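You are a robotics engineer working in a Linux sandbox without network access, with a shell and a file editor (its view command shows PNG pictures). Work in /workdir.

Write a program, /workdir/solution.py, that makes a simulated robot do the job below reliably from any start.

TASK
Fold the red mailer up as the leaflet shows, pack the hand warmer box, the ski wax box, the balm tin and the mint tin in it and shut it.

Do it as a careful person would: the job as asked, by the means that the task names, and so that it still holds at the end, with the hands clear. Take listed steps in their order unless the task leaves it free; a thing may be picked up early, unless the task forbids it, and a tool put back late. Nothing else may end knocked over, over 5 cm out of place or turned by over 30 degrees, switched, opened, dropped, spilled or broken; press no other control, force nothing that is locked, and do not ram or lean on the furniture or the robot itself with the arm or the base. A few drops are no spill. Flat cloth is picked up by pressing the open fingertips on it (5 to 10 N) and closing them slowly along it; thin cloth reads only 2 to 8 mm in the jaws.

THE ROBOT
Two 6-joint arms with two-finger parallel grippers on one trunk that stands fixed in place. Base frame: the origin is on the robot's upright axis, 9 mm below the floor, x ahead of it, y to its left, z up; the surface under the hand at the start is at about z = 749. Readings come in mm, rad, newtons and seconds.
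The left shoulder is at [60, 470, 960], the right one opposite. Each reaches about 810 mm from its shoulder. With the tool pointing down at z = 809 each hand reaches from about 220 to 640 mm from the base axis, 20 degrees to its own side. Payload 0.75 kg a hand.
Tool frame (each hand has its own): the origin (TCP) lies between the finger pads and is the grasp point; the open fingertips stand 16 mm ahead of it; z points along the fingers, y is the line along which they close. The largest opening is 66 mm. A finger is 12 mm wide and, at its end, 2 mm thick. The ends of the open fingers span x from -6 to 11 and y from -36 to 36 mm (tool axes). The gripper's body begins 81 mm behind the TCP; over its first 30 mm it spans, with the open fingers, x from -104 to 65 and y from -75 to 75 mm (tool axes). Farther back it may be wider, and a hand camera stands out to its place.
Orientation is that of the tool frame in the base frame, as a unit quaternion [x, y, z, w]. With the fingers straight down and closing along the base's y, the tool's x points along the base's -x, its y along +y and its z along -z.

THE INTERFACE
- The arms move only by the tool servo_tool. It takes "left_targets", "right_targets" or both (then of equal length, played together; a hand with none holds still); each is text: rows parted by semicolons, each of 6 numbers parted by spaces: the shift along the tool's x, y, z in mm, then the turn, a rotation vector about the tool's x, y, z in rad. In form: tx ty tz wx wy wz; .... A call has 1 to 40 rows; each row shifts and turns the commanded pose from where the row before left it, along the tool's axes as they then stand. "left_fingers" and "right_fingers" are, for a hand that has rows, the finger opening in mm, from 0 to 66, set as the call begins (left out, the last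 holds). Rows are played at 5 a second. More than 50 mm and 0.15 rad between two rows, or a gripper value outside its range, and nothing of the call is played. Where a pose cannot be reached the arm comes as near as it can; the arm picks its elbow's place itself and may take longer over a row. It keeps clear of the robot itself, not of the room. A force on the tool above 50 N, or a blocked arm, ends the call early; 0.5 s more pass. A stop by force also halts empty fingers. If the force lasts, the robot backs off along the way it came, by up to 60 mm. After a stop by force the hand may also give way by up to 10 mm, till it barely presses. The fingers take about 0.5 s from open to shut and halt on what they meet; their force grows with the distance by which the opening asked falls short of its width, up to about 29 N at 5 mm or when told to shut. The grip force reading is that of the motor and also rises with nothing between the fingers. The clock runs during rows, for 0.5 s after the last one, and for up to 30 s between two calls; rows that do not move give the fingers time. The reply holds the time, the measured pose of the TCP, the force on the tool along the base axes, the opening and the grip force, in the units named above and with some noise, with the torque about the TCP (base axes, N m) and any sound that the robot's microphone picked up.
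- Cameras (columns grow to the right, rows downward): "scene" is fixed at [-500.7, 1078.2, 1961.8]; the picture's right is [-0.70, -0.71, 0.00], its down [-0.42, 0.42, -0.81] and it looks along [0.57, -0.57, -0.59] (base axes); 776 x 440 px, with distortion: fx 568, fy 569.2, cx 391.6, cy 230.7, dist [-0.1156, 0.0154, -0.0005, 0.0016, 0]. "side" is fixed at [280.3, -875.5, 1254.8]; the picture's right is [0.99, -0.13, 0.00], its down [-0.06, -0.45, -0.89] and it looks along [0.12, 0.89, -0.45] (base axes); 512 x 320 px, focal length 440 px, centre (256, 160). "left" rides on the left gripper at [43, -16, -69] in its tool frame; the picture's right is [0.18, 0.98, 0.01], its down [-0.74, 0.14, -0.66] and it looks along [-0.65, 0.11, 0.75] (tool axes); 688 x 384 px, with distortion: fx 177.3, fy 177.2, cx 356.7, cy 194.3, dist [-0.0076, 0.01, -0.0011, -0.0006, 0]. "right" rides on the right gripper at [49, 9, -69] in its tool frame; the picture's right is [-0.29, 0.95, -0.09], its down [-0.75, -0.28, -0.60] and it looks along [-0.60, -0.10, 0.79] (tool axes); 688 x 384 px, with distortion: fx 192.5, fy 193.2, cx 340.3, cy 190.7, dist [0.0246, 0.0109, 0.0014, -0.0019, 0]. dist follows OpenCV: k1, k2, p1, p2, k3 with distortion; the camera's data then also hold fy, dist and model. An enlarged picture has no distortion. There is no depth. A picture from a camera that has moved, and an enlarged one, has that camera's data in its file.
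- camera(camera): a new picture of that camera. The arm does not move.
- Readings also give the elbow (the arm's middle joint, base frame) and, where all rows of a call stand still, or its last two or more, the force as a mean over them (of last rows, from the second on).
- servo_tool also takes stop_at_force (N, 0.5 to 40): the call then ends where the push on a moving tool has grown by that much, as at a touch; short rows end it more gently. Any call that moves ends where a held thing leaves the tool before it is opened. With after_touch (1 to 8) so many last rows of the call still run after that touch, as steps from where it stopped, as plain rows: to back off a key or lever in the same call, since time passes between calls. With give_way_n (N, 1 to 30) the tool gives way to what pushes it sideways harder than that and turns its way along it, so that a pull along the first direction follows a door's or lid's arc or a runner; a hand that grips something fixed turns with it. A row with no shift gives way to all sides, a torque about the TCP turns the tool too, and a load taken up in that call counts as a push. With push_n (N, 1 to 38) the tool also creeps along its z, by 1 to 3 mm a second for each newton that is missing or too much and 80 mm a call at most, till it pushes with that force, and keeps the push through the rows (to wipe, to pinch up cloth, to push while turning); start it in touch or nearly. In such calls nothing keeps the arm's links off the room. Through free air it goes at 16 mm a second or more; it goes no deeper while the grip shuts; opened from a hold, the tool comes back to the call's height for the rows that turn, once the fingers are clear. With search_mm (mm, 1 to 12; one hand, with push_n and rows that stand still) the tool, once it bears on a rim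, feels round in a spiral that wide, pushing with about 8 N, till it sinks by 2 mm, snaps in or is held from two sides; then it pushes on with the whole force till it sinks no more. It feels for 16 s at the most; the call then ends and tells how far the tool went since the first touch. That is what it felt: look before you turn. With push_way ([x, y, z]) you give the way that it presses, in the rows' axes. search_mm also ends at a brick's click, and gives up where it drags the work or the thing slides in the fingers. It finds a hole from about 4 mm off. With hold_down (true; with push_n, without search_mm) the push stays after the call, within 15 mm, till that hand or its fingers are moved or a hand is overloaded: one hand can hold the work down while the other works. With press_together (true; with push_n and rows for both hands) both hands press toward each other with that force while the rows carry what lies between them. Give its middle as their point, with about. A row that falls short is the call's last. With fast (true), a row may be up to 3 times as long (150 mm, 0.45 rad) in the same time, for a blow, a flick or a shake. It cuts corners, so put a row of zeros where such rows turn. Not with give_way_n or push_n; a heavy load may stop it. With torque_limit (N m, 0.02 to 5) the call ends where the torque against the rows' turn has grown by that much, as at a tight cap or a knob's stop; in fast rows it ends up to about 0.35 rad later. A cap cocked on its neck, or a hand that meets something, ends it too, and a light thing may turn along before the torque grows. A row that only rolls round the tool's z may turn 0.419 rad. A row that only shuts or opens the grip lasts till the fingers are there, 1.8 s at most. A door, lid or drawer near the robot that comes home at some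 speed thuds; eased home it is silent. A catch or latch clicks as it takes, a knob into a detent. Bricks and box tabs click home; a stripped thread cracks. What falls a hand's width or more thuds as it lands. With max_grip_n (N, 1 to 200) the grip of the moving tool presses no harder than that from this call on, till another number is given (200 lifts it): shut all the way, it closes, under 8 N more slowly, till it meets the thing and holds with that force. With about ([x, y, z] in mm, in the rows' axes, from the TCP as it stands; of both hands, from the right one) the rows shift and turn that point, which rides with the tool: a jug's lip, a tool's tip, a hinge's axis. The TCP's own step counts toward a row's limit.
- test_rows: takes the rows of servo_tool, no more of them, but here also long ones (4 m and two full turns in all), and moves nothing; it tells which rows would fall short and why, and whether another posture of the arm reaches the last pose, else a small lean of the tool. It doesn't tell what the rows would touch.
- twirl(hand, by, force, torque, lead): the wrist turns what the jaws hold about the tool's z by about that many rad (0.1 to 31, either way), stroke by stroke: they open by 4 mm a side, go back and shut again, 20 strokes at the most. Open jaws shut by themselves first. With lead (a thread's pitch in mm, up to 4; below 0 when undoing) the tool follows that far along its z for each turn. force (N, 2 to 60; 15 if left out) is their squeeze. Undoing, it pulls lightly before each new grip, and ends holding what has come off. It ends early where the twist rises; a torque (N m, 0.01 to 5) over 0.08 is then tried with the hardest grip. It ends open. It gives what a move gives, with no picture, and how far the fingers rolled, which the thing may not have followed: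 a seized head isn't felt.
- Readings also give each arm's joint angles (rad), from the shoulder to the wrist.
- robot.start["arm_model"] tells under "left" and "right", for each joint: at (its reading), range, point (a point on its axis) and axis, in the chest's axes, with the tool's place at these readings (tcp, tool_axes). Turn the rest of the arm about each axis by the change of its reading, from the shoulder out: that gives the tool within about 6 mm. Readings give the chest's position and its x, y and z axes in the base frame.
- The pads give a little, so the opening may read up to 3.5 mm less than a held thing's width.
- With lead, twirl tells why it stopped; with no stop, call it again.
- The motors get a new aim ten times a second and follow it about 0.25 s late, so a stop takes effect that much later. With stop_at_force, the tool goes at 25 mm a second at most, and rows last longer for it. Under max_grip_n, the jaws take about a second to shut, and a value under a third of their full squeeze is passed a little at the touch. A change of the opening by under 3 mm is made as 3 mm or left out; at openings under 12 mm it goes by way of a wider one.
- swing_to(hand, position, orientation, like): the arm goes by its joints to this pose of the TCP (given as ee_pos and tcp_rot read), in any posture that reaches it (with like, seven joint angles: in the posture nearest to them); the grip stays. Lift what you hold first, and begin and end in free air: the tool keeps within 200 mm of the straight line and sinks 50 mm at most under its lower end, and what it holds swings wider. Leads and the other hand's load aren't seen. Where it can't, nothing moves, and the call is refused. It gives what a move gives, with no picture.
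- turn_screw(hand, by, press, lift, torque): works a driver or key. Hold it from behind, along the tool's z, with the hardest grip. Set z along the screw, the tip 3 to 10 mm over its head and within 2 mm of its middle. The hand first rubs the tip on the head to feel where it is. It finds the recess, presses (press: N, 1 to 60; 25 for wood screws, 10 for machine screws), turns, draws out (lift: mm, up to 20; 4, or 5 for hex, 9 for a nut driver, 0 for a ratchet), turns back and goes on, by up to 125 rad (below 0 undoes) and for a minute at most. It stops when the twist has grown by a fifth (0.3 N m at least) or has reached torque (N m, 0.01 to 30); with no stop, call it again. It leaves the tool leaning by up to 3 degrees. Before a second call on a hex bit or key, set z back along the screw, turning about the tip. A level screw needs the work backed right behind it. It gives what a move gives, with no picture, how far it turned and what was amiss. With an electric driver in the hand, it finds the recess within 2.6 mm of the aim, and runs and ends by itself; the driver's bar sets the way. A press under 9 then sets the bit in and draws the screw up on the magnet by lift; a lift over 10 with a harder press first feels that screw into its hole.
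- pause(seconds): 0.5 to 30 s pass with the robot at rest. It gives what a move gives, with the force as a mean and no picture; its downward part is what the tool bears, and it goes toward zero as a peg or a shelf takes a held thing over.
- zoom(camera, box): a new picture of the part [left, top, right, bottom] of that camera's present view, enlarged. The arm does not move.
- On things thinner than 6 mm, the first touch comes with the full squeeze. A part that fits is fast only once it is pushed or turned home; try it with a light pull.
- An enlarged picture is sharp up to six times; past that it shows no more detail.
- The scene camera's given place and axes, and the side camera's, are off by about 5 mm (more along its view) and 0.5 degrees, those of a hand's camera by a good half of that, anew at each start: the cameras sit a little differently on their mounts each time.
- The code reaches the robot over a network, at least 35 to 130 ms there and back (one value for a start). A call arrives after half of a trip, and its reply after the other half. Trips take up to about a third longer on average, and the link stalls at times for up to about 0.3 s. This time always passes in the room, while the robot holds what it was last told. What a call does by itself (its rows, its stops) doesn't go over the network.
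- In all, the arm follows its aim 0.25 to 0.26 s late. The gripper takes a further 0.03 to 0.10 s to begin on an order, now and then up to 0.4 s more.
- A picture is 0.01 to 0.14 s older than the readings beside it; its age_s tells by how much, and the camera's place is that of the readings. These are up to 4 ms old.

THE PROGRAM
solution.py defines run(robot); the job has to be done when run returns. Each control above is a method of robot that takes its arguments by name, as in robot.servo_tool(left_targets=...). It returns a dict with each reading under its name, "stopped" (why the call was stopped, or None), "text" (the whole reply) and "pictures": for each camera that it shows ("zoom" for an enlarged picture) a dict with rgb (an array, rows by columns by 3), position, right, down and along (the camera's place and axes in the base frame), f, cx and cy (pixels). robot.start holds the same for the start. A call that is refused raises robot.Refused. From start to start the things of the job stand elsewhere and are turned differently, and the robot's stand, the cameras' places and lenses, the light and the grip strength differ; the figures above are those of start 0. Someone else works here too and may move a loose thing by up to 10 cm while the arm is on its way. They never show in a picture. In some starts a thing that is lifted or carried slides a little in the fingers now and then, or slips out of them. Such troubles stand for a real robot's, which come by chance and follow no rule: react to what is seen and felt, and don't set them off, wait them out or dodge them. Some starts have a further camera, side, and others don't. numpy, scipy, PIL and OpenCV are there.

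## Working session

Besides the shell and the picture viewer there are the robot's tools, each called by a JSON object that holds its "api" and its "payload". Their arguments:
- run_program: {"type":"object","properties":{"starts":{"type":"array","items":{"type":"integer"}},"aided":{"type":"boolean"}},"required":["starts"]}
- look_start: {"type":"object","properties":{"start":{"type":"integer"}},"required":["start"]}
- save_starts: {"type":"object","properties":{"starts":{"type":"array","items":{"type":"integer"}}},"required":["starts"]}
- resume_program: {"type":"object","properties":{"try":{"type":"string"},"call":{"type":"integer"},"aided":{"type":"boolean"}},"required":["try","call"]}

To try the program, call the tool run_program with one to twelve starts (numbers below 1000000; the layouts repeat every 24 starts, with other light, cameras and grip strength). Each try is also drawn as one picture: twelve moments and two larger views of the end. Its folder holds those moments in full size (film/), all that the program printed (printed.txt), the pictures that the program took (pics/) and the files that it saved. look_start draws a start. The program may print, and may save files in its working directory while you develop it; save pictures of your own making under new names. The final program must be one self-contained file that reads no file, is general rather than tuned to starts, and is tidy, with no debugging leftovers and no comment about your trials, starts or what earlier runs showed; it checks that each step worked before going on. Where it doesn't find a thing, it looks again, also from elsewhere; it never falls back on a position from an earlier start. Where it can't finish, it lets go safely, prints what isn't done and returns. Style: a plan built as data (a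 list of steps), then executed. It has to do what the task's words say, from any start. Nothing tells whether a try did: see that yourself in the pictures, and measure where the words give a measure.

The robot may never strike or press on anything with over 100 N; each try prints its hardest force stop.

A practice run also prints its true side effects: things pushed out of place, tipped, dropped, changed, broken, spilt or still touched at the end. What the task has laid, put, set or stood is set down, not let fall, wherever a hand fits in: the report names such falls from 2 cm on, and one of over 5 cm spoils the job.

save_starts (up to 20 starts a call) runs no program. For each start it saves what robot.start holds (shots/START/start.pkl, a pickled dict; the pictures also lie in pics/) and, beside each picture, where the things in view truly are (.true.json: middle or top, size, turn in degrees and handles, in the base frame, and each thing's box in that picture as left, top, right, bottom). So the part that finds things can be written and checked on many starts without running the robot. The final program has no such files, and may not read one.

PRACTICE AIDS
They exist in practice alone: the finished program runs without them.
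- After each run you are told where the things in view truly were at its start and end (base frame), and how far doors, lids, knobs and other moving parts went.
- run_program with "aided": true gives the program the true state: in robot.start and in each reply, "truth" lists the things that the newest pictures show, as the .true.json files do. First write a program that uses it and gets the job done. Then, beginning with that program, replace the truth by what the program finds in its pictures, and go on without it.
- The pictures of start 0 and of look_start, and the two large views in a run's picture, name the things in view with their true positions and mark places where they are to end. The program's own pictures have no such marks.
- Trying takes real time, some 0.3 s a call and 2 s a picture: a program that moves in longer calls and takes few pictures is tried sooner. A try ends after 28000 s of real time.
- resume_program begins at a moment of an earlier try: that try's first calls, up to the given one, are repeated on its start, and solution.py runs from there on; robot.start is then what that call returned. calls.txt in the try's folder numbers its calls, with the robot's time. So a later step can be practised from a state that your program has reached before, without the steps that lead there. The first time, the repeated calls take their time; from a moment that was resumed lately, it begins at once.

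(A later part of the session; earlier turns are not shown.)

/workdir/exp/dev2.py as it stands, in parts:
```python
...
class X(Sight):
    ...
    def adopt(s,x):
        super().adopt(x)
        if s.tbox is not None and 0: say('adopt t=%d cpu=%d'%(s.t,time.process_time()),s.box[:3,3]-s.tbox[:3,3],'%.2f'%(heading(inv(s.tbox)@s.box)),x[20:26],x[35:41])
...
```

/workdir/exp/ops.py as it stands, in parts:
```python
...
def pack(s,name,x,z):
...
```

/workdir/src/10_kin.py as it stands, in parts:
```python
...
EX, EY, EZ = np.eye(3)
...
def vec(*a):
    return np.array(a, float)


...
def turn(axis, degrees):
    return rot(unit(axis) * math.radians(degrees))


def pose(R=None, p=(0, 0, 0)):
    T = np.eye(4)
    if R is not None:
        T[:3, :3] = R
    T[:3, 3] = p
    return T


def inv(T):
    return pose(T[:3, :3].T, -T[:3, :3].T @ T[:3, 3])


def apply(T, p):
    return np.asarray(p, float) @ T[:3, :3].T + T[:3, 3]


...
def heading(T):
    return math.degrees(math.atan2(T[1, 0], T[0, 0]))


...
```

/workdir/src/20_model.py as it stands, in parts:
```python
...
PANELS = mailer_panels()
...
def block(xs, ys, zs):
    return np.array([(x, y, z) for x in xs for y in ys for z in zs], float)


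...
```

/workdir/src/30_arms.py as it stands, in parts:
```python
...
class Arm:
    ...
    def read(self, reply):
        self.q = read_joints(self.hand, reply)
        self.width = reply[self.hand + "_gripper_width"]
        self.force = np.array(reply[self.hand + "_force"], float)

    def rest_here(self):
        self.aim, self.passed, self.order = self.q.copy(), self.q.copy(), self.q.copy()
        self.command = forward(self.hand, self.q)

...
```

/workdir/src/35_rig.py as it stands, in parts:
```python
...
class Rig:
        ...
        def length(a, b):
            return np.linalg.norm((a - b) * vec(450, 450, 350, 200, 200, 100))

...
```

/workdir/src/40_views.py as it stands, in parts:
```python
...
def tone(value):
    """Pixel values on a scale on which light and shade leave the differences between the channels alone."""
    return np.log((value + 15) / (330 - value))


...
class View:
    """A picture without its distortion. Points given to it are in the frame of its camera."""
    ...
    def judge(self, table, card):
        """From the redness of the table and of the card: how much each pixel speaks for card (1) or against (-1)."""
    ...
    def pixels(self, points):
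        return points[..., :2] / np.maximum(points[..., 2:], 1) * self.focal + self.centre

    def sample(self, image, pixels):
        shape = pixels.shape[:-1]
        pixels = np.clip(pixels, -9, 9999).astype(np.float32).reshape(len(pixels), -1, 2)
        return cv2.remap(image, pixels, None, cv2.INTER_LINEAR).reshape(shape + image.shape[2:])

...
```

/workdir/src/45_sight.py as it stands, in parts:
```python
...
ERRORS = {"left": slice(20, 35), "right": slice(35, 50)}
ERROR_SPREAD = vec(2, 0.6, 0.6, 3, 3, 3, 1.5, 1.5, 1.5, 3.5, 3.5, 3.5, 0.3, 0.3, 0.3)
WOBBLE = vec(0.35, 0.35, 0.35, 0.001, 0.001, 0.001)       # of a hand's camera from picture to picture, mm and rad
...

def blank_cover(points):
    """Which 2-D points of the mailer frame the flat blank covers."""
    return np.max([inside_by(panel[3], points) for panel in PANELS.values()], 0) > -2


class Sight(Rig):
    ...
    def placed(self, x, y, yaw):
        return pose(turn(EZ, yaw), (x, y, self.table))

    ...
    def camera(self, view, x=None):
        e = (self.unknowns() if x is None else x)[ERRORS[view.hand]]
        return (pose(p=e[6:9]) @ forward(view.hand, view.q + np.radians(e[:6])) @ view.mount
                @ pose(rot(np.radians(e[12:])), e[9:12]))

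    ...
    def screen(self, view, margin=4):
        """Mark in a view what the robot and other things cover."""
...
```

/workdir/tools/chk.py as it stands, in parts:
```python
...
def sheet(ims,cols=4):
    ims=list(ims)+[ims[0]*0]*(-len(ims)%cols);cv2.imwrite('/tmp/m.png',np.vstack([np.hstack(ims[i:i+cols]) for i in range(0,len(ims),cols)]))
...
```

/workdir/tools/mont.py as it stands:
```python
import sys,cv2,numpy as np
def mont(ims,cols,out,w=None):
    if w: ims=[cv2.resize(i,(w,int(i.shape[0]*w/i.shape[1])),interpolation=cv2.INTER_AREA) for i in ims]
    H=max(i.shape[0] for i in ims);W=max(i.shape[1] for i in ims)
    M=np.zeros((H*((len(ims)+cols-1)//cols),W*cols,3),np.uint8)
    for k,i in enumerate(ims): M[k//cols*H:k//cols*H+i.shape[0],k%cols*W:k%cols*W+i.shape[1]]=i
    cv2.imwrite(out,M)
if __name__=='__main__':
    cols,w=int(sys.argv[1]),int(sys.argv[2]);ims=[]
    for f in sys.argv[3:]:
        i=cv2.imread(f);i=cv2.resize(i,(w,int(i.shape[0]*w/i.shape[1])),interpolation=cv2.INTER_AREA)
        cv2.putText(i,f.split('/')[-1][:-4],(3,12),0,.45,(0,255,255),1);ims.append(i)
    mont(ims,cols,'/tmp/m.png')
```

{"api": "run_program", "payload": {"starts": [3,12,16,17,20,21], "aided": true}}

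```text
start 3: the program ran to its end; ended at 173 s after 118 calls; force stops 0; side effects: none; picture: runs/055_start3/film.png
truly, at the start (base frame, mm): red mailer middle [483.0, 46.0, 751.0], turned 85.0 degrees; hand warmer box middle [420.0, -251.0, 758.0], turned 152.0 degrees; red mailer inside top [479.0, 47.0, 753.0], turned 85.0 degrees; ski wax box middle [417.0, 305.0, 758.0], turned 141.0 degrees; balm tin middle [361.0, 265.0, 759.0], turned -19.0 degrees; mint tin middle [317.0, -225.0, 758.0], turned -15.0 degrees; red mailer right back ear middle [415.0, 166.0, 751.0], turned to 0.0 degrees (shut 90.0, open 0.0); red mailer right lid wing middle [334.0, 164.0, 751.0], turned to 0.0 degrees (shut 90.0, open 0.0); red mailer right outer wall middle [494.0, 168.0, 751.0], turned to -0.0 degrees (shut 90.0, open 0.0); red mailer right wall top middle [498.0, 200.0, 751.0], turned to -0.0 degrees (shut 90.0, open 0.0); red mailer back wall middle [403.0, 54.0, 751.0], turned to -0.0 degrees (shut 90.0, open 0.0); red mailer lid middle [324.0, 61.0, 751.0], turned to -0.0 degrees (shut 90.0, open 0.0); red mailer right inner wall middle [500.0, 232.0, 751.0], turned to -0.0 degrees (shut 90.0, open 0.0); red mailer tuck flap middle [249.0, 68.0, 751.0], turned to -0.0 degrees (shut 90.0, open 0.0); red mailer left lid wing middle [314.0, -41.0, 751.0], turned to 0.0 degrees (shut 90.0, open 0.0); red mailer left back ear middle [394.0, -58.0, 751.0], turned to 0.0 degrees (shut 90.0, open 0.0)
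truly, at the end (base frame, mm): red mailer middle [483.0, 46.0, 751.0], turned 85.0 degrees; hand warmer box middle [420.0, -251.0, 758.0], turned 152.0 degrees; red mailer inside top [479.0, 46.0, 753.0], turned 85.0 degrees; ski wax box middle [417.0, 305.0, 758.0], turned 141.0 degrees; balm tin middle [361.0, 265.0, 759.0], turned -19.0 degrees; mint tin middle [317.0, -225.0, 758.0], turned -15.0 degrees; red mailer left outer wall middle [471.0, -76.0, 751.0], turned to -0.0 degrees (shut 90.0, open 0.0); red mailer left wall top middle [468.0, -108.0, 751.0], turned to 0.3 degrees (shut 90.0, open 0.0); red mailer left inner wall middle [465.0, -139.0, 751.0], turned to 0.0 degrees (shut 90.0, open 0.0); red mailer left front ear middle [551.0, -73.0, 751.0], turned to 0.0 degrees (shut 90.0, open 0.0); red mailer left back ear middle [393.0, -58.0, 751.0], turned to 0.0 degrees (shut 90.0, open 0.0); red mailer front wall middle [563.0, 38.0, 751.0], turned to 0.0 degrees (shut 90.0, open 0.0); red mailer back wall middle [403.0, 54.0, 751.0], turned to -0.0 degrees (shut 90.0, open 0.0); red mailer left lid wing middle [314.0, -41.0, 751.0], turned to 0.0 degrees (shut 90.0, open 0.0); red mailer lid middle [324.0, 61.0, 751.0], turned to 0.0 degrees (shut 90.0, open 0.0); red mailer right outer wall middle [495.0, 168.0, 751.0], turned to 0.0 degrees (shut 90.0, open 0.0)
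truly, parts that move: red mailer right back ear turns from 90 (shut) to 0 (open) degrees: 0 at the start, 0 to 0 on the way, 0 at the end; red mailer right lid wing turns from 90 (shut) to 0 (open) degrees: 0 at the start, 0 to 0 on the way, 0 at the end; red mailer right outer wall turns from 90 (shut) to 0 (open) degrees: -0 at the start, -0 to -0 on the way, 0 at the end; red mailer right wall top turns from 90 (shut) to 0 (open) degrees: -0 at the start, -0 to 0.1 on the way, 0.1 at the end; red mailer back wall turns from 90 (shut) to 0 (open) degrees: -0 at the start, -0 to -0 on the way, -0 at the end; red mailer lid turns from 90 (shut) to 0 (open) degrees: -0 at the start, -0 to -0 on the way, 0 at the end; red mailer right inner wall turns from 90 (shut) to 0 (open) degrees: -0 at the start, -0 to -0 on the way, 0 at the end; red mailer tuck flap turns from 90 (shut) to 0 (open) degrees: -0 at the start, -0 to -0 on the way, -0 at the end

start 12: the program ran to its end; ended at 179 s after 118 calls; force stops 0; side effects: none; picture: runs/055_start12/film.png
truly, at the start (base frame, mm): red mailer middle [401.0, -147.0, 750.0], turned -100.0 degrees; hand warmer box middle [398.0, -443.0, 756.0], turned -63.0 degrees; red mailer inside top [405.0, -148.0, 751.0], turned -100.0 degrees; ski wax box middle [585.0, 220.0, 757.0], turned -52.0 degrees; balm tin middle [539.0, 124.0, 757.0], turned -98.0 degrees; mint tin middle [489.0, -369.0, 756.0], turned 67.0 degrees; red mailer left front ear middle [344.0, -23.0, 750.0], turned to -0.0 degrees (shut 90.0, open 0.0); red mailer left wall top middle [430.0, 5.0, 750.0], turned to -0.0 degrees (shut 90.0, open 0.0); red mailer left inner wall middle [435.0, 36.0, 750.0], turned to -0.0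 degrees (shut 90.0, open 0.0); red mailer left outer wall middle [424.0, -27.0, 750.0], turned to -0.0 degrees (shut 90.0, open 0.0); red mailer right front ear middle [303.0, -244.0, 750.0], turned to -0.0 degrees (shut 90.0, open 0.0); red mailer right outer wall middle [379.0, -268.0, 750.0], turned to -0.0 degrees (shut 90.0, open 0.0); red mailer front wall middle [323.0, -133.0, 750.0], turned to 0.0 degrees (shut 90.0, open 0.0); red mailer right wall top middle [373.0, -300.0, 750.0], turned to -0.0 degrees (shut 90.0, open 0.0); red mailer right inner wall middle [368.0, -331.0, 750.0], turned to -0.0 degrees (shut 90.0, open 0.0); red mailer right back ear middle [459.0, -272.0, 750.0], turned to 0.0 degrees (shut 90.0, open 0.0)
truly, at the end (base frame, mm): red mailer middle [399.0, -150.0, 750.0], turned -100.0 degrees; hand warmer box middle [398.0, -443.0, 756.0], turned -63.0 degrees; red mailer inside top [402.0, -151.0, 751.0], turned -100.0 degrees; ski wax box middle [585.0, 220.0, 757.0], turned -52.0 degrees; balm tin middle [539.0, 124.0, 757.0], turned -98.0 degrees; mint tin middle [489.0, -369.0, 756.0], turned 67.0 degrees; red mailer left outer wall middle [421.0, -30.0, 750.0], turned to -0.0 degrees (shut 90.0, open 0.0); red mailer left wall top middle [427.0, 2.0, 750.0], turned to 0.0 degrees (shut 90.0, open 0.0); red mailer left inner wall middle [432.0, 33.0, 750.0], turned to -0.0 degrees (shut 90.0, open 0.0); red mailer left back ear middle [497.0, -54.0, 750.0], turned to 0.0 degrees (shut 90.0, open 0.0); red mailer left front ear middle [341.0, -26.0, 750.0], turned to 0.0 degrees (shut 90.0, open 0.0); red mailer back wall middle [478.0, -165.0, 750.0], turned to -0.0 degrees (shut 90.0, open 0.0); red mailer front wall middle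 [320.0, -136.0, 750.0], turned to 0.0 degrees (shut 90.0, open 0.0); red mailer left lid wing middle [574.0, -78.0, 750.0], turned to 0.0 degrees (shut 90.0, open 0.0); red mailer lid middle [555.0, -179.0, 750.0], turned to 0.0 degrees (shut 90.0, open 0.0); red mailer right outer wall middle [376.0, -271.0, 750.0], turned to 0.0 degrees (shut 90.0, open 0.0)
truly, parts that move: red mailer left front ear turns from 90 (shut) to 0 (open) degrees: -0 at the start, -0 to -0 on the way, 0 at the end; red mailer left wall top turns from 90 (shut) to 0 (open) degrees: -0 at the start, -0 to -0 on the way, 0 at the end; red mailer left inner wall turns from 90 (shut) to 0 (open) degrees: -0 at the start, -0 to -0 on the way, -0 at the end; red mailer left outer wall turns from 90 (shut) to 0 (open) degrees: -0 at the start, -0 to -0 on the way, -0 at the end; red mailer right front ear turns from 90 (shut) to 0 (open) degrees: -0 at the start, -0 to -0 on the way, 0 at the end; red mailer right outer wall turns from 90 (shut) to 0 (open) degrees: -0 at the start, -0 to -0 on the way, 0 at the end; red mailer front wall turns from 90 (shut) to 0 (open) degrees: 0 at the start, 0 to 0 on the way, 0 at the end; red mailer right wall top turns from 90 (shut) to 0 (open) degrees: -0 at the start, -0 to 0.3 on the way, 0.3 at the end

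start 16: the program ran to its end; ended at 173 s after 130 calls; force stops 0; side effects: none; picture: runs/055_start16/film.png
truly, at the start (base frame, mm): red mailer middle [315.0, -32.0, 733.0], turned -66.0 degrees; hand warmer box middle [335.0, 385.0, 740.0], turned -29.0 degrees; red mailer inside top [319.0, -31.0, 735.0], turned -66.0 degrees; ski wax box middle [444.0, -364.0, 741.0], turned -51.0 degrees; balm tin middle [597.0, -126.0, 740.0], turned -103.0 degrees; mint tin middle [362.0, 194.0, 740.0], turned 164.0 degrees; red mailer right outer wall middle [365.0, -144.0, 733.0], turned to -0.0 degrees (shut 90.0, open 0.0); red mailer right front ear middle [289.0, -167.0, 733.0], turned to -0.0 degrees (shut 90.0, open 0.0); red mailer right wall top middle [379.0, -173.0, 733.0], turned to -0.0 degrees (shut 90.0, open 0.0); red mailer right back ear middle [433.0, -102.0, 733.0], turned to 0.0 degrees (shut 90.0, open 0.0); red mailer front wall middle [242.0, -65.0, 733.0], turned to 0.0 degrees (shut 90.0, open 0.0); red mailer right inner wall middle [392.0, -202.0, 733.0], turned to -0.0 degrees (shut 90.0, open 0.0); red mailer back wall middle [389.0, 1.0, 733.0], turned to -0.0 degrees (shut 90.0, open 0.0); red mailer right lid wing middle [503.0, -61.0, 733.0], turned to 0.0 degrees (shut 90.0, open 0.0); red mailer lid middle [461.0, 33.0, 733.0], turned to -0.0 degrees (shut 90.0, open 0.0); red mailer left outer wall middle [265.0, 80.0, 733.0], turned to -0.0 degrees (shut 90.0, open 0.0)
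truly, at the end (base frame, mm): red mailer middle [315.0, -32.0, 733.0], turned -66.0 degrees; hand warmer box middle [335.0, 385.0, 740.0], turned -29.0 degrees; red mailer inside top [319.0, -31.0, 735.0], turned -66.0 degrees; ski wax box middle [444.0, -364.0, 741.0], turned -51.0 degrees; balm tin middle [597.0, -126.0, 740.0], turned -103.0 degrees; mint tin middle [362.0, 194.0, 740.0], turned 164.0 degrees; red mailer left outer wall middle [265.0, 79.0, 733.0], turned to -0.0 degrees (shut 90.0, open 0.0); red mailer left wall top middle [251.0, 109.0, 733.0], turned to 0.2 degrees (shut 90.0, open 0.0); red mailer left inner wall middle [238.0, 138.0, 733.0], turned to 0.0 degrees (shut 90.0, open 0.0); red mailer left back ear middle [341.0, 103.0, 733.0], turned to 0.0 degrees (shut 90.0, open 0.0); red mailer left front ear middle [197.0, 38.0, 733.0], turned to 0.0 degrees (shut 90.0, open 0.0); red mailer back wall middle [388.0, 1.0, 733.0], turned to -0.0 degrees (shut 90.0, open 0.0); red mailer front wall middle [242.0, -65.0, 733.0], turned to 0.0 degrees (shut 90.0, open 0.0); red mailer left lid wing middle [418.0, 127.0, 733.0], turned to 0.0 degrees (shut 90.0, open 0.0); red mailer lid middle [460.0, 33.0, 733.0], turned to 0.0 degrees (shut 90.0, open 0.0); red mailer right outer wall middle [365.0, -144.0, 733.0], turned to 0.0 degrees (shut 90.0, open 0.0)
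truly, parts that move: red mailer right outer wall turns from 90 (shut) to 0 (open) degrees: -0 at the start, -0 to -0 on the way, 0 at the end; red mailer right front ear turns from 90 (shut) to 0 (open) degrees: -0 at the start, -0 to -0 on the way, 0 at the end; red mailer right wall top turns from 90 (shut) to 0 (open) degrees: -0 at the start, -0 to 0.4 on the way, 0.4 at the end; red mailer right back ear turns from 90 (shut) to 0 (open) degrees: 0 at the start, 0 to 0 on the way, 0 at the end; red mailer front wall turns from 90 (shut) to 0 (open) degrees: 0 at the start, 0 to 0 on the way, 0 at the end; red mailer right inner wall turns from 90 (shut) to 0 (open) degrees: -0 at the start, -0 to -0 on the way, -0 at the end; red mailer back wall turns from 90 (shut) to 0 (open) degrees: -0 at the start, -0 to -0 on the way, -0 at the end; red mailer right lid wing turns from 90 (shut) to 0 (open) degrees: 0 at the start, 0 to 0 on the way, 0 at the end

start 17: the program ran to its end; ended at 180 s after 125 calls; force stops 0; side effects: none; picture: runs/055_start17/film.png
truly, at the start (base frame, mm): red mailer middle [439.0, -74.0, 734.0], turned 72.0 degrees; hand warmer box middle [593.0, -220.0, 741.0], turned 1.0 degrees; red mailer inside top [435.0, -73.0, 736.0], turned 72.0 degrees; ski wax box middle [282.0, 259.0, 741.0], turned 1.0 degrees; balm tin middle [476.0, 229.0, 741.0], turned 48.0 degrees; mint tin middle [459.0, -424.0, 742.0], turned -70.0 degrees; red mailer left wall top middle [392.0, -222.0, 734.0], turned to -0.0 degrees (shut 90.0, open 0.0); red mailer left inner wall middle [382.0, -252.0, 734.0], turned to -0.0 degrees (shut 90.0, open 0.0); red mailer left outer wall middle [402.0, -191.0, 734.0], turned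 to -0.0 degrees (shut 90.0, open 0.0); red mailer left back ear middle [329.0, -157.0, 734.0], turned to 0.0 degrees (shut 90.0, open 0.0); red mailer right back ear middle [398.0, 57.0, 734.0], turned to 0.0 degrees (shut 90.0, open 0.0); red mailer right lid wing middle [318.0, 73.0, 734.0], turned to 0.0 degrees (shut 90.0, open 0.0); red mailer left front ear middle [480.0, -205.0, 734.0], turned to -0.0 degrees (shut 90.0, open 0.0); red mailer right inner wall middle [496.0, 103.0, 734.0], turned to -0.0 degrees (shut 90.0, open 0.0); red mailer right wall top middle [486.0, 73.0, 734.0], turned to -0.0 degrees (shut 90.0, open 0.0); red mailer left lid wing middle [255.0, -124.0, 734.0], turned to 0.0 degrees (shut 90.0, open 0.0)
truly, at the end (base frame, mm): red mailer middle [437.0, -76.0, 734.0], turned 72.0 degrees; hand warmer box middle [593.0, -220.0, 741.0], turned 1.0 degrees; red mailer inside top [434.0, -75.0, 736.0], turned 72.0 degrees; ski wax box middle [282.0, 259.0, 741.0], turned 1.0 degrees; balm tin middle [476.0, 229.0, 741.0], turned 48.0 degrees; mint tin middle [459.0, -424.0, 742.0], turned -70.0 degrees; red mailer left outer wall middle [400.0, -193.0, 734.0], turned to 0.0 degrees (shut 90.0, open 0.0); red mailer left wall top middle [391.0, -223.0, 734.0], turned to 0.2 degrees (shut 90.0, open 0.0); red mailer left inner wall middle [381.0, -253.0, 734.0], turned to -0.0 degrees (shut 90.0, open 0.0); red mailer left front ear middle [479.0, -207.0, 734.0], turned to 0.0 degrees (shut 90.0, open 0.0); red mailer left back ear middle [328.0, -159.0, 734.0], turned to 0.0 degrees (shut 90.0, open 0.0); red mailer front wall middle [514.0, -100.0, 734.0], turned to 0.0 degrees (shut 90.0, open 0.0); red mailer back wall middle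 [361.0, -51.0, 734.0], turned to 0.0 degrees (shut 90.0, open 0.0); red mailer left lid wing middle [254.0, -126.0, 734.0], turned to 0.0 degrees (shut 90.0, open 0.0); red mailer lid middle [285.0, -28.0, 734.0], turned to 0.0 degrees (shut 90.0, open 0.0); red mailer right outer wall middle [474.0, 41.0, 734.0], turned to 0.0 degrees (shut 90.0, open 0.0)
truly, parts that move: red mailer left wall top turns from 90 (shut) to 0 (open) degrees: -0 at the start, -0 to 0.2 on the way, 0.2 at the end; red mailer left inner wall turns from 90 (shut) to 0 (open) degrees: -0 at the start, -0 to -0 on the way, -0 at the end; red mailer left outer wall turns from 90 (shut) to 0 (open) degrees: -0 at the start, -0 to -0 on the way, 0 at the end; red mailer left back ear turns from 90 (shut) to 0 (open) degrees: 0 at the start, 0 to 0 on the way, 0 at the end; red mailer right back ear turns from 90 (shut) to 0 (open) degrees: 0 at the start, 0 to 0 on the way, 0 at the end; red mailer right lid wing turns from 90 (shut) to 0 (open) degrees: 0 at the start, 0 to 0 on the way, 0 at the end; red mailer left front ear turns from 90 (shut) to 0 (open) degrees: -0 at the start, -0 to -0 on the way, 0 at the end; red mailer right inner wall turns from 90 (shut) to 0 (open) degrees: -0 at the start, -0 to -0 on the way, 0 at the end

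start 20: the program ran to its end; ended at 172 s after 121 calls; force stops 0; side effects: none; picture: runs/055_start20/film.png
truly, at the start (base frame, mm): red mailer middle [318.0, 216.0, 739.0], turned -120.0 degrees; hand warmer box middle [423.0, -240.0, 747.0], turned 43.0 degrees; red mailer inside top [321.0, 214.0, 741.0], turned -120.0 degrees; ski wax box middle [313.0, 456.0, 747.0], turned 82.0 degrees; balm tin middle [416.0, 460.0, 747.0], turned 127.0 degrees; mint tin middle [303.0, -190.0, 746.0], turned 62.0 degrees; red mailer left front ear middle [304.0, 353.0, 739.0], turned to -0.0 degrees (shut 90.0, open 0.0); red mailer left outer wall middle [378.0, 323.0, 739.0], turned to -0.0 degrees (shut 90.0, open 0.0); red mailer left wall top middle [394.0, 351.0, 739.0], turned to -0.0 degrees (shut 90.0, open 0.0); red mailer right lid wing middle [406.0, 47.0, 739.0], turned to 0.0 degrees (shut 90.0, open 0.0); red mailer left inner wall middle [409.0, 378.0, 739.0], turned to -0.0 degrees (shut 90.0, open 0.0); red mailer front wall middle [248.0, 255.0, 739.0], turned to 0.0 degrees (shut 90.0, open 0.0); red mailer right back ear middle [331.0, 79.0, 739.0], turned to 0.0 degrees (shut 90.0, open 0.0); red mailer left back ear middle [442.0, 275.0, 739.0], turned to 0.0 degrees (shut 90.0, open 0.0); red mailer back wall middle [388.0, 176.0, 739.0], turned to -0.0 degrees (shut 90.0, open 0.0); red mailer right inner wall middle [226.0, 54.0, 739.0], turned to -0.0 degrees (shut 90.0, open 0.0)
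truly, at the end (base frame, mm): red mailer middle [317.0, 217.0, 739.0], turned -120.0 degrees; hand warmer box middle [423.0, -240.0, 747.0], turned 43.0 degrees; red mailer inside top [320.0, 215.0, 741.0], turned -120.0 degrees; ski wax box middle [313.0, 456.0, 747.0], turned 82.0 degrees; balm tin middle [416.0, 460.0, 747.0], turned 127.0 degrees; mint tin middle [303.0, -190.0, 746.0], turned 62.0 degrees; red mailer left front ear middle [303.0, 353.0, 739.0], turned to 0.0 degrees (shut 90.0, open 0.0); red mailer left inner wall middle [408.0, 379.0, 740.0], turned to -0.0 degrees (shut 90.0, open 0.0); red mailer left wall top middle [393.0, 351.0, 739.0], turned to 0.2 degrees (shut 90.0, open 0.0); red mailer left outer wall middle [377.0, 323.0, 739.0], turned to -0.0 degrees (shut 90.0, open 0.0); red mailer front wall middle [247.0, 256.0, 739.0], turned to 0.0 degrees (shut 90.0, open 0.0); red mailer left back ear middle [441.0, 275.0, 739.0], turned to 0.0 degrees (shut 90.0, open 0.0); red mailer back wall middle [387.0, 177.0, 739.0], turned to 0.0 degrees (shut 90.0, open 0.0); red mailer left lid wing middle [506.0, 228.0, 739.0], turned to 0.0 degrees (shut 90.0, open 0.0); red mailer right front ear middle [192.0, 158.0, 739.0], turned to 0.0 degrees (shut 90.0, open 0.0); leaflet middle [679.0, 373.0, 871.0], turned -68.0 degrees
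truly, parts that move: red mailer left front ear turns from 90 (shut) to 0 (open) degrees: -0 at the start, -0 to -0 on the way, 0 at the end; red mailer left outer wall turns from 90 (shut) to 0 (open) degrees: -0 at the start, -0 to -0 on the way, -0 at the end; red mailer left wall top turns from 90 (shut) to 0 (open) degrees: -0 at the start, -0 to 0.2 on the way, 0.2 at the end; red mailer right lid wing turns from 90 (shut) to 0 (open) degrees: 0 at the start, 0 to 0 on the way, 0 at the end; red mailer left inner wall turns from 90 (shut) to 0 (open) degrees: -0 at the start, -0 to -0 on the way, -0 at the end; red mailer front wall turns from 90 (shut) to 0 (open) degrees: 0 at the start, 0 to 0 on the way, 0 at the end; red mailer right back ear turns from 90 (shut) to 0 (open) degrees: 0 at the start, 0 to 0 on the way, 0 at the end; red mailer left back ear turns from 90 (shut) to 0 (open) degrees: 0 at the start, 0 to 0 on the way, 0 at the end

start 21: the program ran to its end; ended at 152 s after 109 calls; force stops 0; side effects: none; picture: runs/055_start21/film.png
truly, at the start (base frame, mm): red mailer middle [491.0, -148.0, 738.0], turned 90.0 degrees; hand warmer box middle [374.0, -428.0, 746.0], turned 107.0 degrees; red mailer inside top [487.0, -148.0, 740.0], turned 90.0 degrees; ski wax box middle [422.0, 155.0, 746.0], turned 58.0 degrees; balm tin middle [612.0, 227.0, 746.0], turned -142.0 degrees; mint tin middle [511.0, -485.0, 745.0], turned -179.0 degrees; red mailer left back ear middle [413.0, -260.0, 738.0], turned to 0.0 degrees (shut 90.0, open 0.0); red mailer left wall top middle [492.0, -302.0, 738.0], turned to -0.0 degrees (shut 90.0, open 0.0); red mailer left inner wall middle [492.0, -334.0, 738.0], turned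 to -0.0 degrees (shut 90.0, open 0.0); red mailer left lid wing middle [332.0, -252.0, 738.0], turned to 0.0 degrees (shut 90.0, open 0.0); red mailer left outer wall middle [492.0, -270.0, 738.0], turned to -0.0 degrees (shut 90.0, open 0.0); red mailer back wall middle [410.0, -148.0, 738.0], turned to -0.0 degrees (shut 90.0, open 0.0); red mailer left front ear middle [571.0, -260.0, 738.0], turned to -0.0 degrees (shut 90.0, open 0.0); red mailer right lid wing middle [331.0, -45.0, 738.0], turned to 0.0 degrees (shut 90.0, open 0.0); red mailer lid middle [332.0, -149.0, 738.0], turned to -0.0 degrees (shut 90.0, open 0.0); red mailer right back ear middle [411.0, -36.0, 738.0], turned to 0.0 degrees (shut 90.0, open 0.0)
truly, at the end (base frame, mm): red mailer middle [489.0, -149.0, 738.0], turned 90.0 degrees; hand warmer box middle [374.0, -428.0, 746.0], turned 107.0 degrees; red mailer inside top [485.0, -149.0, 740.0], turned 90.0 degrees; ski wax box middle [422.0, 155.0, 746.0], turned 58.0 degrees; balm tin middle [612.0, 227.0, 746.0], turned -142.0 degrees; mint tin middle [511.0, -485.0, 745.0], turned -179.0 degrees; red mailer lid middle [329.0, -150.0, 738.0], turned to 0.0 degrees (shut 90.0, open 0.0); red mailer back wall middle [408.0, -150.0, 738.0], turned to -0.0 degrees (shut 90.0, open 0.0); red mailer right lid wing middle [328.0, -47.0, 738.0], turned to 0.0 degrees (shut 90.0, open 0.0); red mailer tuck flap middle [254.0, -151.0, 738.0], turned to 0.0 degrees (shut 90.0, open 0.0); red mailer left lid wing middle [330.0, -253.0, 738.0], turned to 0.0 degrees (shut 90.0, open 0.0); red mailer right back ear middle [409.0, -37.0, 738.0], turned to 0.0 degrees (shut 90.0, open 0.0); red mailer left back ear middle [411.0, -262.0, 738.0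], turned to 0.0 degrees (shut 90.0, open 0.0); red mailer right outer wall middle [488.0, -26.0, 738.0], turned to -0.0 degrees (shut 90.0, open 0.0); red mailer left outer wall middle [490.0, -271.0, 738.0], turned to 0.0 degrees (shut 90.0, open 0.0); red mailer right wall top middle [488.0, 6.0, 738.0], turned to 0.0 degrees (shut 90.0, open 0.0)
truly, parts that move: red mailer left back ear turns from 90 (shut) to 0 (open) degrees: 0 at the start, 0 to 0 on the way, 0 at the end; red mailer left wall top turns from 90 (shut) to 0 (open) degrees: -0 at the start, -0 to -0 on the way, -0 at the end; red mailer left inner wall turns from 90 (shut) to 0 (open) degrees: -0 at the start, -0 to -0 on the way, -0 at the end; red mailer left lid wing turns from 90 (shut) to 0 (open) degrees: 0 at the start, 0 to 0 on the way, 0 at the end; red mailer left outer wall turns from 90 (shut) to 0 (open) degrees: -0 at the start, -0 to -0 on the way, 0 at the end; red mailer back wall turns from 90 (shut) to 0 (open) degrees: -0 at the start, -0 to -0 on the way, -0 at the end; red mailer left front ear turns from 90 (shut) to 0 (open) degrees: -0 at the start, -0 to -0 on the way, 0 at the end; red mailer right lid wing turns from 90 (shut) to 0 (open) degrees: 0 at the start, 0 to 0 on the way, 0 at the end
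```

```bash
cd /workdir && for s in 3 12 16 17 20 21; do echo "== $s"; head -1 runs/055_start$s/log.txt; tail -n +2 runs/055_start$s/log.txt | sed 's/ (.*) / /; s/left/L/; s/right/R/' | tr '\n' ' '; echo; done; grep -h -A12 '"leaflet' shots/*/pics/*.true.json | head -0; python3 - <<'EOF'
import json,glob
seen={}
for f in glob.glob('/workdir/shots/*/pics/*.true.json'):
    for t in json.load(open(f))['things']:
        if 'leaf' in t['name']: seen[int(f.split('/')[3])]=t
for k in sorted(seen): print(k,{a:b for a,b in seen[k].items() if a not in('box','name')})
EOF
```

```text
== 3
[-0.8 -1.2  1.1] -0.34 [ 0.4  0.  -0.4 -2.   0.4  1.6  0.1  0.3  0.2  0.1  0.2  0.3] [ 1.1 -0.2 -0.  -2.6 -0.5 -1.2 -0.1 -0.3 -0.5  0.8  0.9  6.8]
L [-0.5  0.5  0.2] L [-0.8  2.1  1.1] R [0.4 0.4 0.9] 
== 12
[ 2.2  1.1 -0.1] 0.38 [ 1.7 -0.6  0.3 -4.   1.7 -3.7  0.1  2.2  0.4  0.7 -0.3  7.3] [ 0.6  0.  -0.3  0.5 -1.2 -1.6 -0.1 -3.  -0.7 -5.  -0.3  1.9]
R [0.6 0.7 1.8] R [ 0.9 -0.3  0.9] R [ 1.3 -0.7  1.3] 
== 16
[ 3.1  3.2 -0.2] 0.61 [-0.   0.3  0.4  2.7  0.3 -2.   0.1 -2.   1.4  2.5 -0.3  5.2] [ 1.   0.1 -0.3 -1.3 -1.5 -2.2 -0.1  1.8 -1.  -0.2 -2.4 -1.2]
L [-0.6 -0.7  1. ] L [-2.2  1.5 -0.9] L [-0.7  0.2  0.3] R [-1.2 -0.6  0.9] R [-0.7 -0.2  0.4] R [-0.  -1.   0.9] 
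== 17
[-1.7 -3.4  0.8] 0.06 [-0.4  0.4 -0.4  0.5  0.1 -1.6  0.  -2.   1.5  1.1  0.6 -4.7] [ 0.8  0.5 -0.3 -3.9  1.3  1.3 -0.   2.  -1.1  0.4  2.7 -1.3]
L [-0.3  1.6  1.1] L [0.5 0.8 0.8] R [-0.8  1.1 -0.8] R [-1.4  1.2 -0.5] R [ 0.4  1.4 -0.9] 
== 20
[-1.6  2.2  0.4] 0.42 [-0.1 -0.1  0.4  0.6 -0.2 -0.2 -0.   1.7  1.   0.3  1.2 -4.6] [-0.5 -0.5 -0.1  2.8  0.4  4.8 -0.  -1.9 -0.9 -0.8 -0.8 -1.5]
L [-0.6 -0.8  1.6] L [-1.3  0.   1.5] L [-1.  -1.6  2.5] L [-0.7  0.9  0.9] 
== 21
[-1.4 -1.4  0.7] 0.27 [-1.   0.1 -0.2  1.7 -0.5  0.8 -0.  -1.2 -0.1  2.2  2.  -3.2] [ 0.4  0.5 -0.5 -2.3  1.2  2.7  0.1  1.3  0.3  2.9 -0.5  1. ]
R [-0.3  1.2 -0.7] R [-1.   0.2  0.5] 
```

```bash
cd /workdir && cat > tools/load.py <<'EOF'
exec(open('/workdir/tools/chk.py').read())
import pickle,json,types,time
def load(d,margin=4):
    D=pickle.load(open(d+'/shots.pkl','rb'));s=globals().get('Packer',globals().get('Surveyor',Sight))(types.SimpleNamespace(start=D['start']));s.redness=D['redness'];V=[]
    for sh in D['shots']:
        x=sh['x'].copy();x[20:]=D['x'][20:];x[3]=D['x'][3];s.adopt(x)
        for h,(q,w) in sh['arms'].items(): s.arms[h].q=q;s.arms[h].width=w;s.arms[h].rest_here()
        v=View(sh['pic'],s.arms[sh['hand']]);s.screen(v,margin);v.judge(*s.redness[v.hand]);v.shot=sh;V.append(v)
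    s.adopt(D['x']);return s,V
def truth(n): return {t['name']:t for t in json.load(open(f'/workdir/shots/{n}/pics/000_scene.true.json'))['things']}
EOF
cat > /tmp/t1.py <<'EOF'
exec(open('/workdir/tools/load.py').read())
ims=[]
for n in (3,12,16,17,20,21):
    s,V=load(f'/workdir/runs/055_start{n}')
    g=np.dstack(np.mgrid[900:100:-3.,750:-750:-3.]);G=np.dstack([g,g[...,0]*0+s.table]);S=[]
    for v in V:
        C=s.camera(v);L=apply(inv(C),G);p=v.pixels(L);d=np.linalg.norm(L,axis=-1)
        ok=(v.sample(v.clear,p)>0)&(L[...,2]>20)&((C[2,3]-s.table)/d>.35);im=v.sample(v.rgb,p);im[~ok]=np.nan;S.append(im)
    im=np.nan_to_num(np.nanmedian(S,0)).astype(np.uint8)[...,::-1].copy()
    for x in range(200,900,100):
        for y in range(-700,701,100): cv2.circle(im,((750-y)//3,(900-x)//3),2 if x==500 or y==0 else 1,(255,255,0),-1)
    cv2.putText(im,str(n),(5,20),0,.7,(0,255,255),2);ims.append(im)
sheet(ims,3)
EOF
python3 /tmp/t1.py 2>&1 | grep -v -i -e nan
```

```text
(no output)
```

View /tmp/m.png

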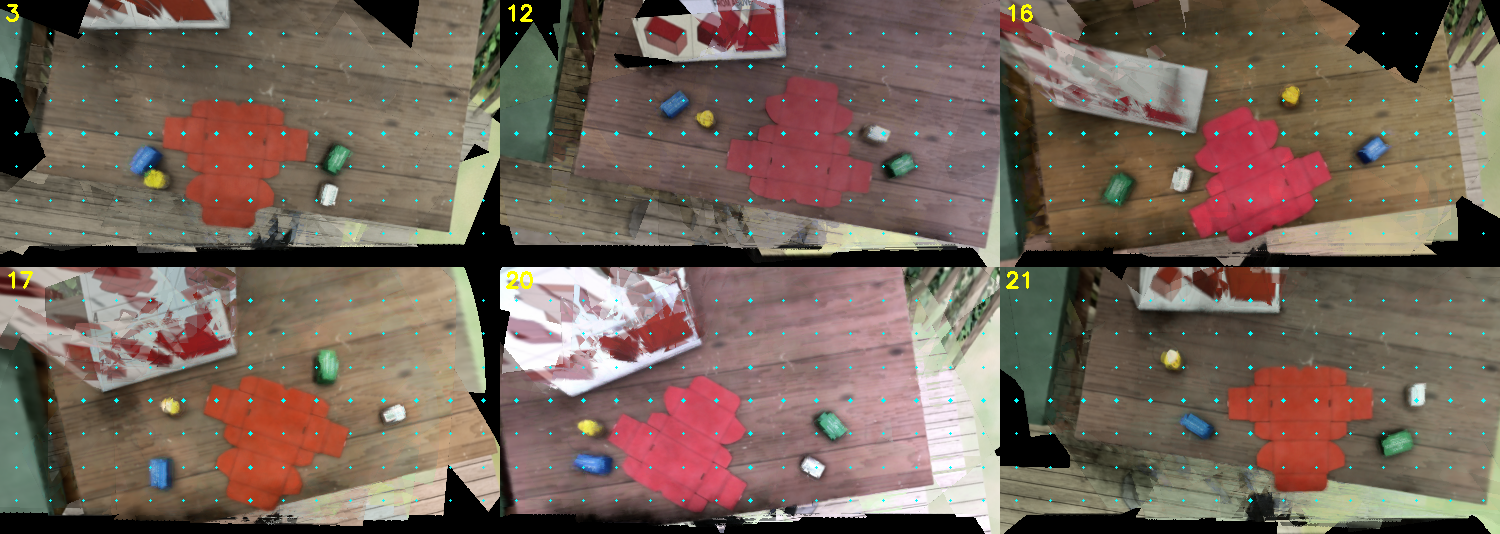

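```bash
cd /workdir && python3 tools/mont.py 3 560 shots/16/pics/000_scene.png shots/15/pics/000_scene.png shots/6/pics/000_scene.png $(ls runs/055_start16/pics/*_left.png | tail -2) $(ls runs/055_start17/pics/*_left.png | tail -1)
```

```text
(no output)
```

View /tmp/m.png

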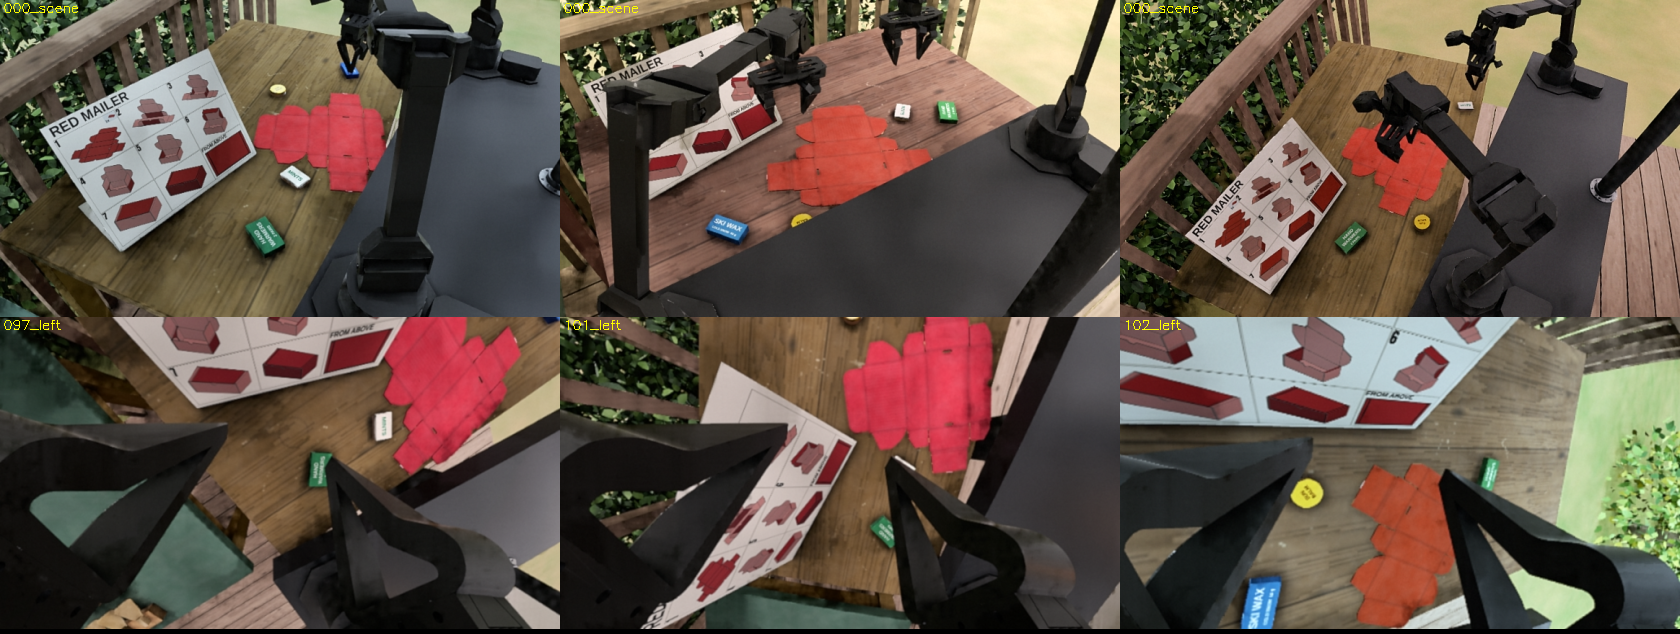

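```bash
cd /workdir && cat > src/50_survey.py <<'EOF'
# ---------------------------------------------------------------- the table, the leaflet's stand and the things to pack

GOODS = {"hand warmer box": ("green", 85, 50), "ski wax box": ("blue", 80, 42),
         "balm tin": ("yellow", 50, 50), "mint tin": ("white", 61, 41)}       # colour, usual length and width
GOODS_HEIGHT = 17.5


def best_run(values):
    """The run of neighbours with the greatest sum in any row: that sum, the row, and where the run begins and ends."""
    total = np.pad(np.cumsum(np.atleast_2d(values), 1), ((0, 0), (1, 0)))
    gain = total - np.minimum.accumulate(total, 1)
    row, end = np.unravel_index(gain.argmax(), gain.shape)
    return gain[row, end], row, total[row, :end + 1].argmin(), end


def grid(frame, us, vs):
    return apply(frame, block(us, vs, (0,))).reshape(len(us), len(vs), 3)


def likeness(tones, colour):
    """How much each pixel speaks for a colour (1) or against it (-1); tones are those above the table's."""
    red, green, blue = np.moveaxis(tones, -1, 0)
    excess = {"green": np.minimum(green - red - 0.55, green - blue + 0.15 + 0.35 * (green - red)),
              "blue": np.minimum(blue - green - 0.75, blue - green - 0.6 * (green - red)),
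              "yellow": np.minimum(np.minimum(green - blue - 0.6, green - 0.3), 0.7 - abs(red - green)),
              "white": np.minimum(np.minimum(blue - 1.0, green - 0.8), red - 0.5)}[colour]
    return np.nan_to_num(np.clip(excess * 4, -1, 1))


class Surveyor(Sight):
    """Maps where the table is free and finds the things to pack."""

    def __init__(self, robot):
        super().__init__(robot)
        self.goods = {}              # name -> pose on the table, length and width
        self.top = None              # outline of the table top
        self.stand = np.zeros((0, 3))

    def from_above(self, view, points):
        """The tones in a view at these points less those of the table; nan where the view does not show them."""
        def tones(at):
            local = apply(inv(camera), at)
            pixels = view.pixels(local)
            shown = (view.sample(view.clear, pixels) > 0) & (local[..., 2] > 20)
            shown &= camera[2, 3] - at[..., 2] > 0.4 * np.linalg.norm(local, axis=-1)
            return np.where(shown[..., None], tone(view.sample(view.rgb, pixels)), np.nan)

        camera = self.camera(view)
        if not hasattr(view, "plain"):
            around = tones(grid(self.placed(0, 0, 0), range(330, 650, 8), range(-450, 450, 8))).reshape(-1, 3)
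            around = around[abs(around[:, 0] - around[:, 1] - self.redness[view.hand][0]) < 0.3]
            view.plain = np.percentile(around, 45, axis=0) if len(around) > 40 else np.nan
        return tones(points) - view.plain

    def find_line(self, views, angles, us, vs, measure):
        """The straight edge on the table that measures the most: a frame at its one end (x across it) and its length."""
        best = (-1, None, None)
        for angle in angles:
            frame = self.placed(0, 0, angle)
            points, total, count = grid(frame, us, vs), 0, 0
            covered = blank_cover(apply(inv(self.box), points)[..., :2], 8)
            for view in views:
                tones = np.where(covered[..., None], np.nan, self.from_above(view, points))
                worth = measure((tones[3:] + tones[2:-1] - tones[1:-2] - tones[:-3]) / 2)
                total, count = total + np.nan_to_num(worth), count + np.isfinite(worth)
            score, row, begin, end = best_run(total / (count + 0.5))
            if score > best[0]:
                best = (score, frame @ pose(p=(np.mean(us[row + 1:row + 3]), vs[begin], 0)), vs[end - 1] - vs[begin])
        return best
EOF
python3 - <<'EOF'
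s=open('/workdir/src/45_sight.py').read()
s=s.replace("def blank_cover(points):","def blank_cover(points, margin=2):").replace("for panel in PANELS.values()], 0) > -2","for panel in PANELS.values()], 0) > -margin")
s=s.replace("vec(2, 0.6, 0.6, 3, 3, 3, 1.5, 1.5, 1.5, 3.5, 3.5, 3.5,","vec(2, 0.6, 0.6, 3, 3, 3, 2, 2.5, 2, 3.5, 3.5, 4.5,")
open('/workdir/src/45_sight.py','w').write(s)
s=open('/workdir/src/20_model.py').read()
s=s.replace("    return np.array([(x, y, z) for x in xs for y in ys for z in zs], float)","    return np.stack(np.meshgrid(xs, ys, zs, indexing=\"ij\"), -1).reshape(-1, 3).astype(float)")
open('/workdir/src/20_model.py','w').write(s)
EOF
cat > /tmp/t2.py <<'EOF'
exec(open('/workdir/tools/load.py').read())
import warnings;warnings.simplefilter('ignore')
ims=[]
for n in (3,12,16,17,20,21):
    s,V=load(f'/workdir/runs/055_start{n}');t0=time.time()
    G=grid(s.placed(0,0,0),np.arange(900,100,-3),np.arange(750,-750,-3));S=np.array([s.from_above(v,G+EZ*17.5) for v in V])
    im=np.clip(np.nan_to_num(np.nanmedian([s.from_above(v,G) for v in V],0),nan=-9)*70+120,0,255).astype(np.uint8)[...,::-1].copy()
    px=lambda p:(int((750-p[1])/3),int((900-p[0])/3))
    def edge(d): return np.minimum(np.abs(d.mean(-1))+2*np.abs(d[...,0]-d[...,1]),.5)-.12
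    o=[]
    for k,(A,us,vs,m) in enumerate(((range(-20,21,2),np.arange(140,400,6),np.arange(-600,600,12),edge),(range(-34,35,2),np.arange(420,900,6),np.arange(-600,900,12),lambda d:np.clip(d[...,2],-.2,.7)-.3))):
        sc,F,L=s.find_line(V,A,us,vs,m);cv2.line(im,px(F[:3,3]),px(apply(F,(0,L,0))),(0,255,0),1);o+=['%.1f a%.0f L%d'%(sc,heading(F),L)]
        if k==0:
            a=heading(F);u=F[:3,0]@F[:3,3]
            for sg in (1,-1):
                sc,F,L=s.find_line(V,[a+90*sg],np.arange(350,800,6),np.sort(-sg*np.arange(u,u+400,12)),edge);cv2.line(im,px(F[:3,3]),px(apply(F,(0,L,0))),(255,255,0),1);o+=['%.1f'%sc]
    T=truth(n)
    for name,(c,L,W) in GOODS.items():
        m=likeness(S,c).sum(0)/(np.isfinite(S[...,0]).sum(0)+.5);m=cv2.blur(m,(11,11));d=np.linalg.norm(G[...,:2]-T[name]['centre'][:2],axis=-1)
        core=(G[...,0]>330)&(G[...,0]<500)&(abs(G[...,1])<500)
        for t in GOODS: core|=np.linalg.norm(G[...,:2]-T[t]['centre'][:2],axis=-1)<40
        o+=['%s %.2f/%.2f'%(c,m[d<30].max(),m[(d>60)&core].max())]
    print(n,*o,'%.0fs'%(time.time()-t0));ims.append(im)
sheet(ims,3)
EOF
python3 /tmp/t2.py
```

```text
3 20.1 a-8 L1152 6.0 8.9 10.7 a0 L384 green 0.81/-0.54 blue 0.37/-0.55 yellow 0.91/-0.73 white 0.88/-0.28 4s
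12 31.4 a-10 L1188 9.0 7.6 9.8 a4 L336 green 0.74/-0.51 blue -0.35/-0.80 yellow 0.09/-0.80 white 0.79/-0.18 3s
16 20.0 a8 L972 10.1 8.6 12.1 a-10 L432 green 0.81/-0.46 blue 0.73/-0.09 yellow 0.53/-0.76 white 0.86/-0.39 3s
17 16.2 a12 L684 7.2 2.6 13.0 a16 L408 green 0.94/-0.38 blue 0.59/-0.67 yellow -0.00/-0.67 white 0.85/-0.05 3s
20 21.4 a8 L816 7.5 10.4 13.3 a22 L420 green 0.94/-0.06 blue 0.17/-0.67 yellow 0.35/-0.67 white 0.73/-0.33 3s
21 22.3 a-10 L1188 9.8 9.9 12.5 a0 L420 green 0.86/-0.51 blue -0.27/-0.75 yellow -0.10/-0.76 white 0.94/0.25 3s
```

View /tmp/m.png

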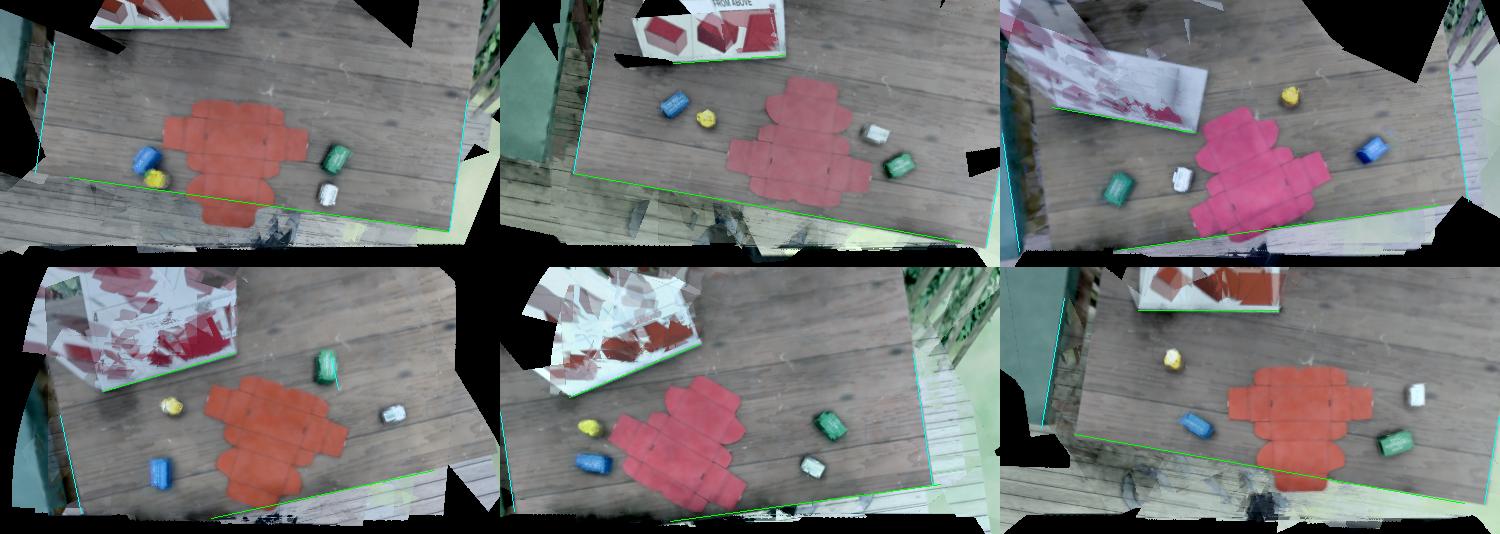

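```bash
cd /workdir && cat > /tmp/t3.py <<'EOF'
exec(open('/workdir/tools/load.py').read())
im=np.zeros((500,1500,3),np.uint8)
for n in (3,12,16,17,20,21):
    s,V=load(f'/workdir/runs/055_start{n}');T=truth(n);A=s.box@inv(V[0].shot['tbox'])
    for name,col in zip(GOODS,((0,255,0),(255,100,0),(0,255,255),(255,255,255))):
        t=T[name];F=A@pose(turn(EZ,t['yaw']),(*t['centre'][:2],t['foot_top_z'][1]));L,W=t['size'][:2]
        for G,c in ((grid(F,np.linspace(-.33,.33,7)*L,np.linspace(-.33,.33,5)*W),col),(grid(F,np.linspace(-.4,.4,7)*L,(-W/2-25,W/2+25)),(60,60,160))):
          for v in V[-8:]:
            for r,g,b in s.from_above(v,G).reshape(-1,3):
                if np.isfinite(r):
                    cv2.circle(im,(int(250+70*(g-r)),int(250-70*(b-g))),1,c,-1);cv2.circle(im,(int(750+70*g),int(250-70*(b-g))),1,c,-1)
                    r,g,b=vec(r,g,b)+v.plain;cv2.circle(im,(int(1250+70*(g-r)),int(250-70*(b-g))),1,c,-1)
for k in range(-3,4):
    im[250+70*k]|=70 if k else 140
    for x in (250,750,1250): im[:,x+70*k]|=70 if k else 140
cv2.imwrite('/tmp/m.png',im)
EOF
python3 /tmp/t3.py
```

```text
(no output)
```

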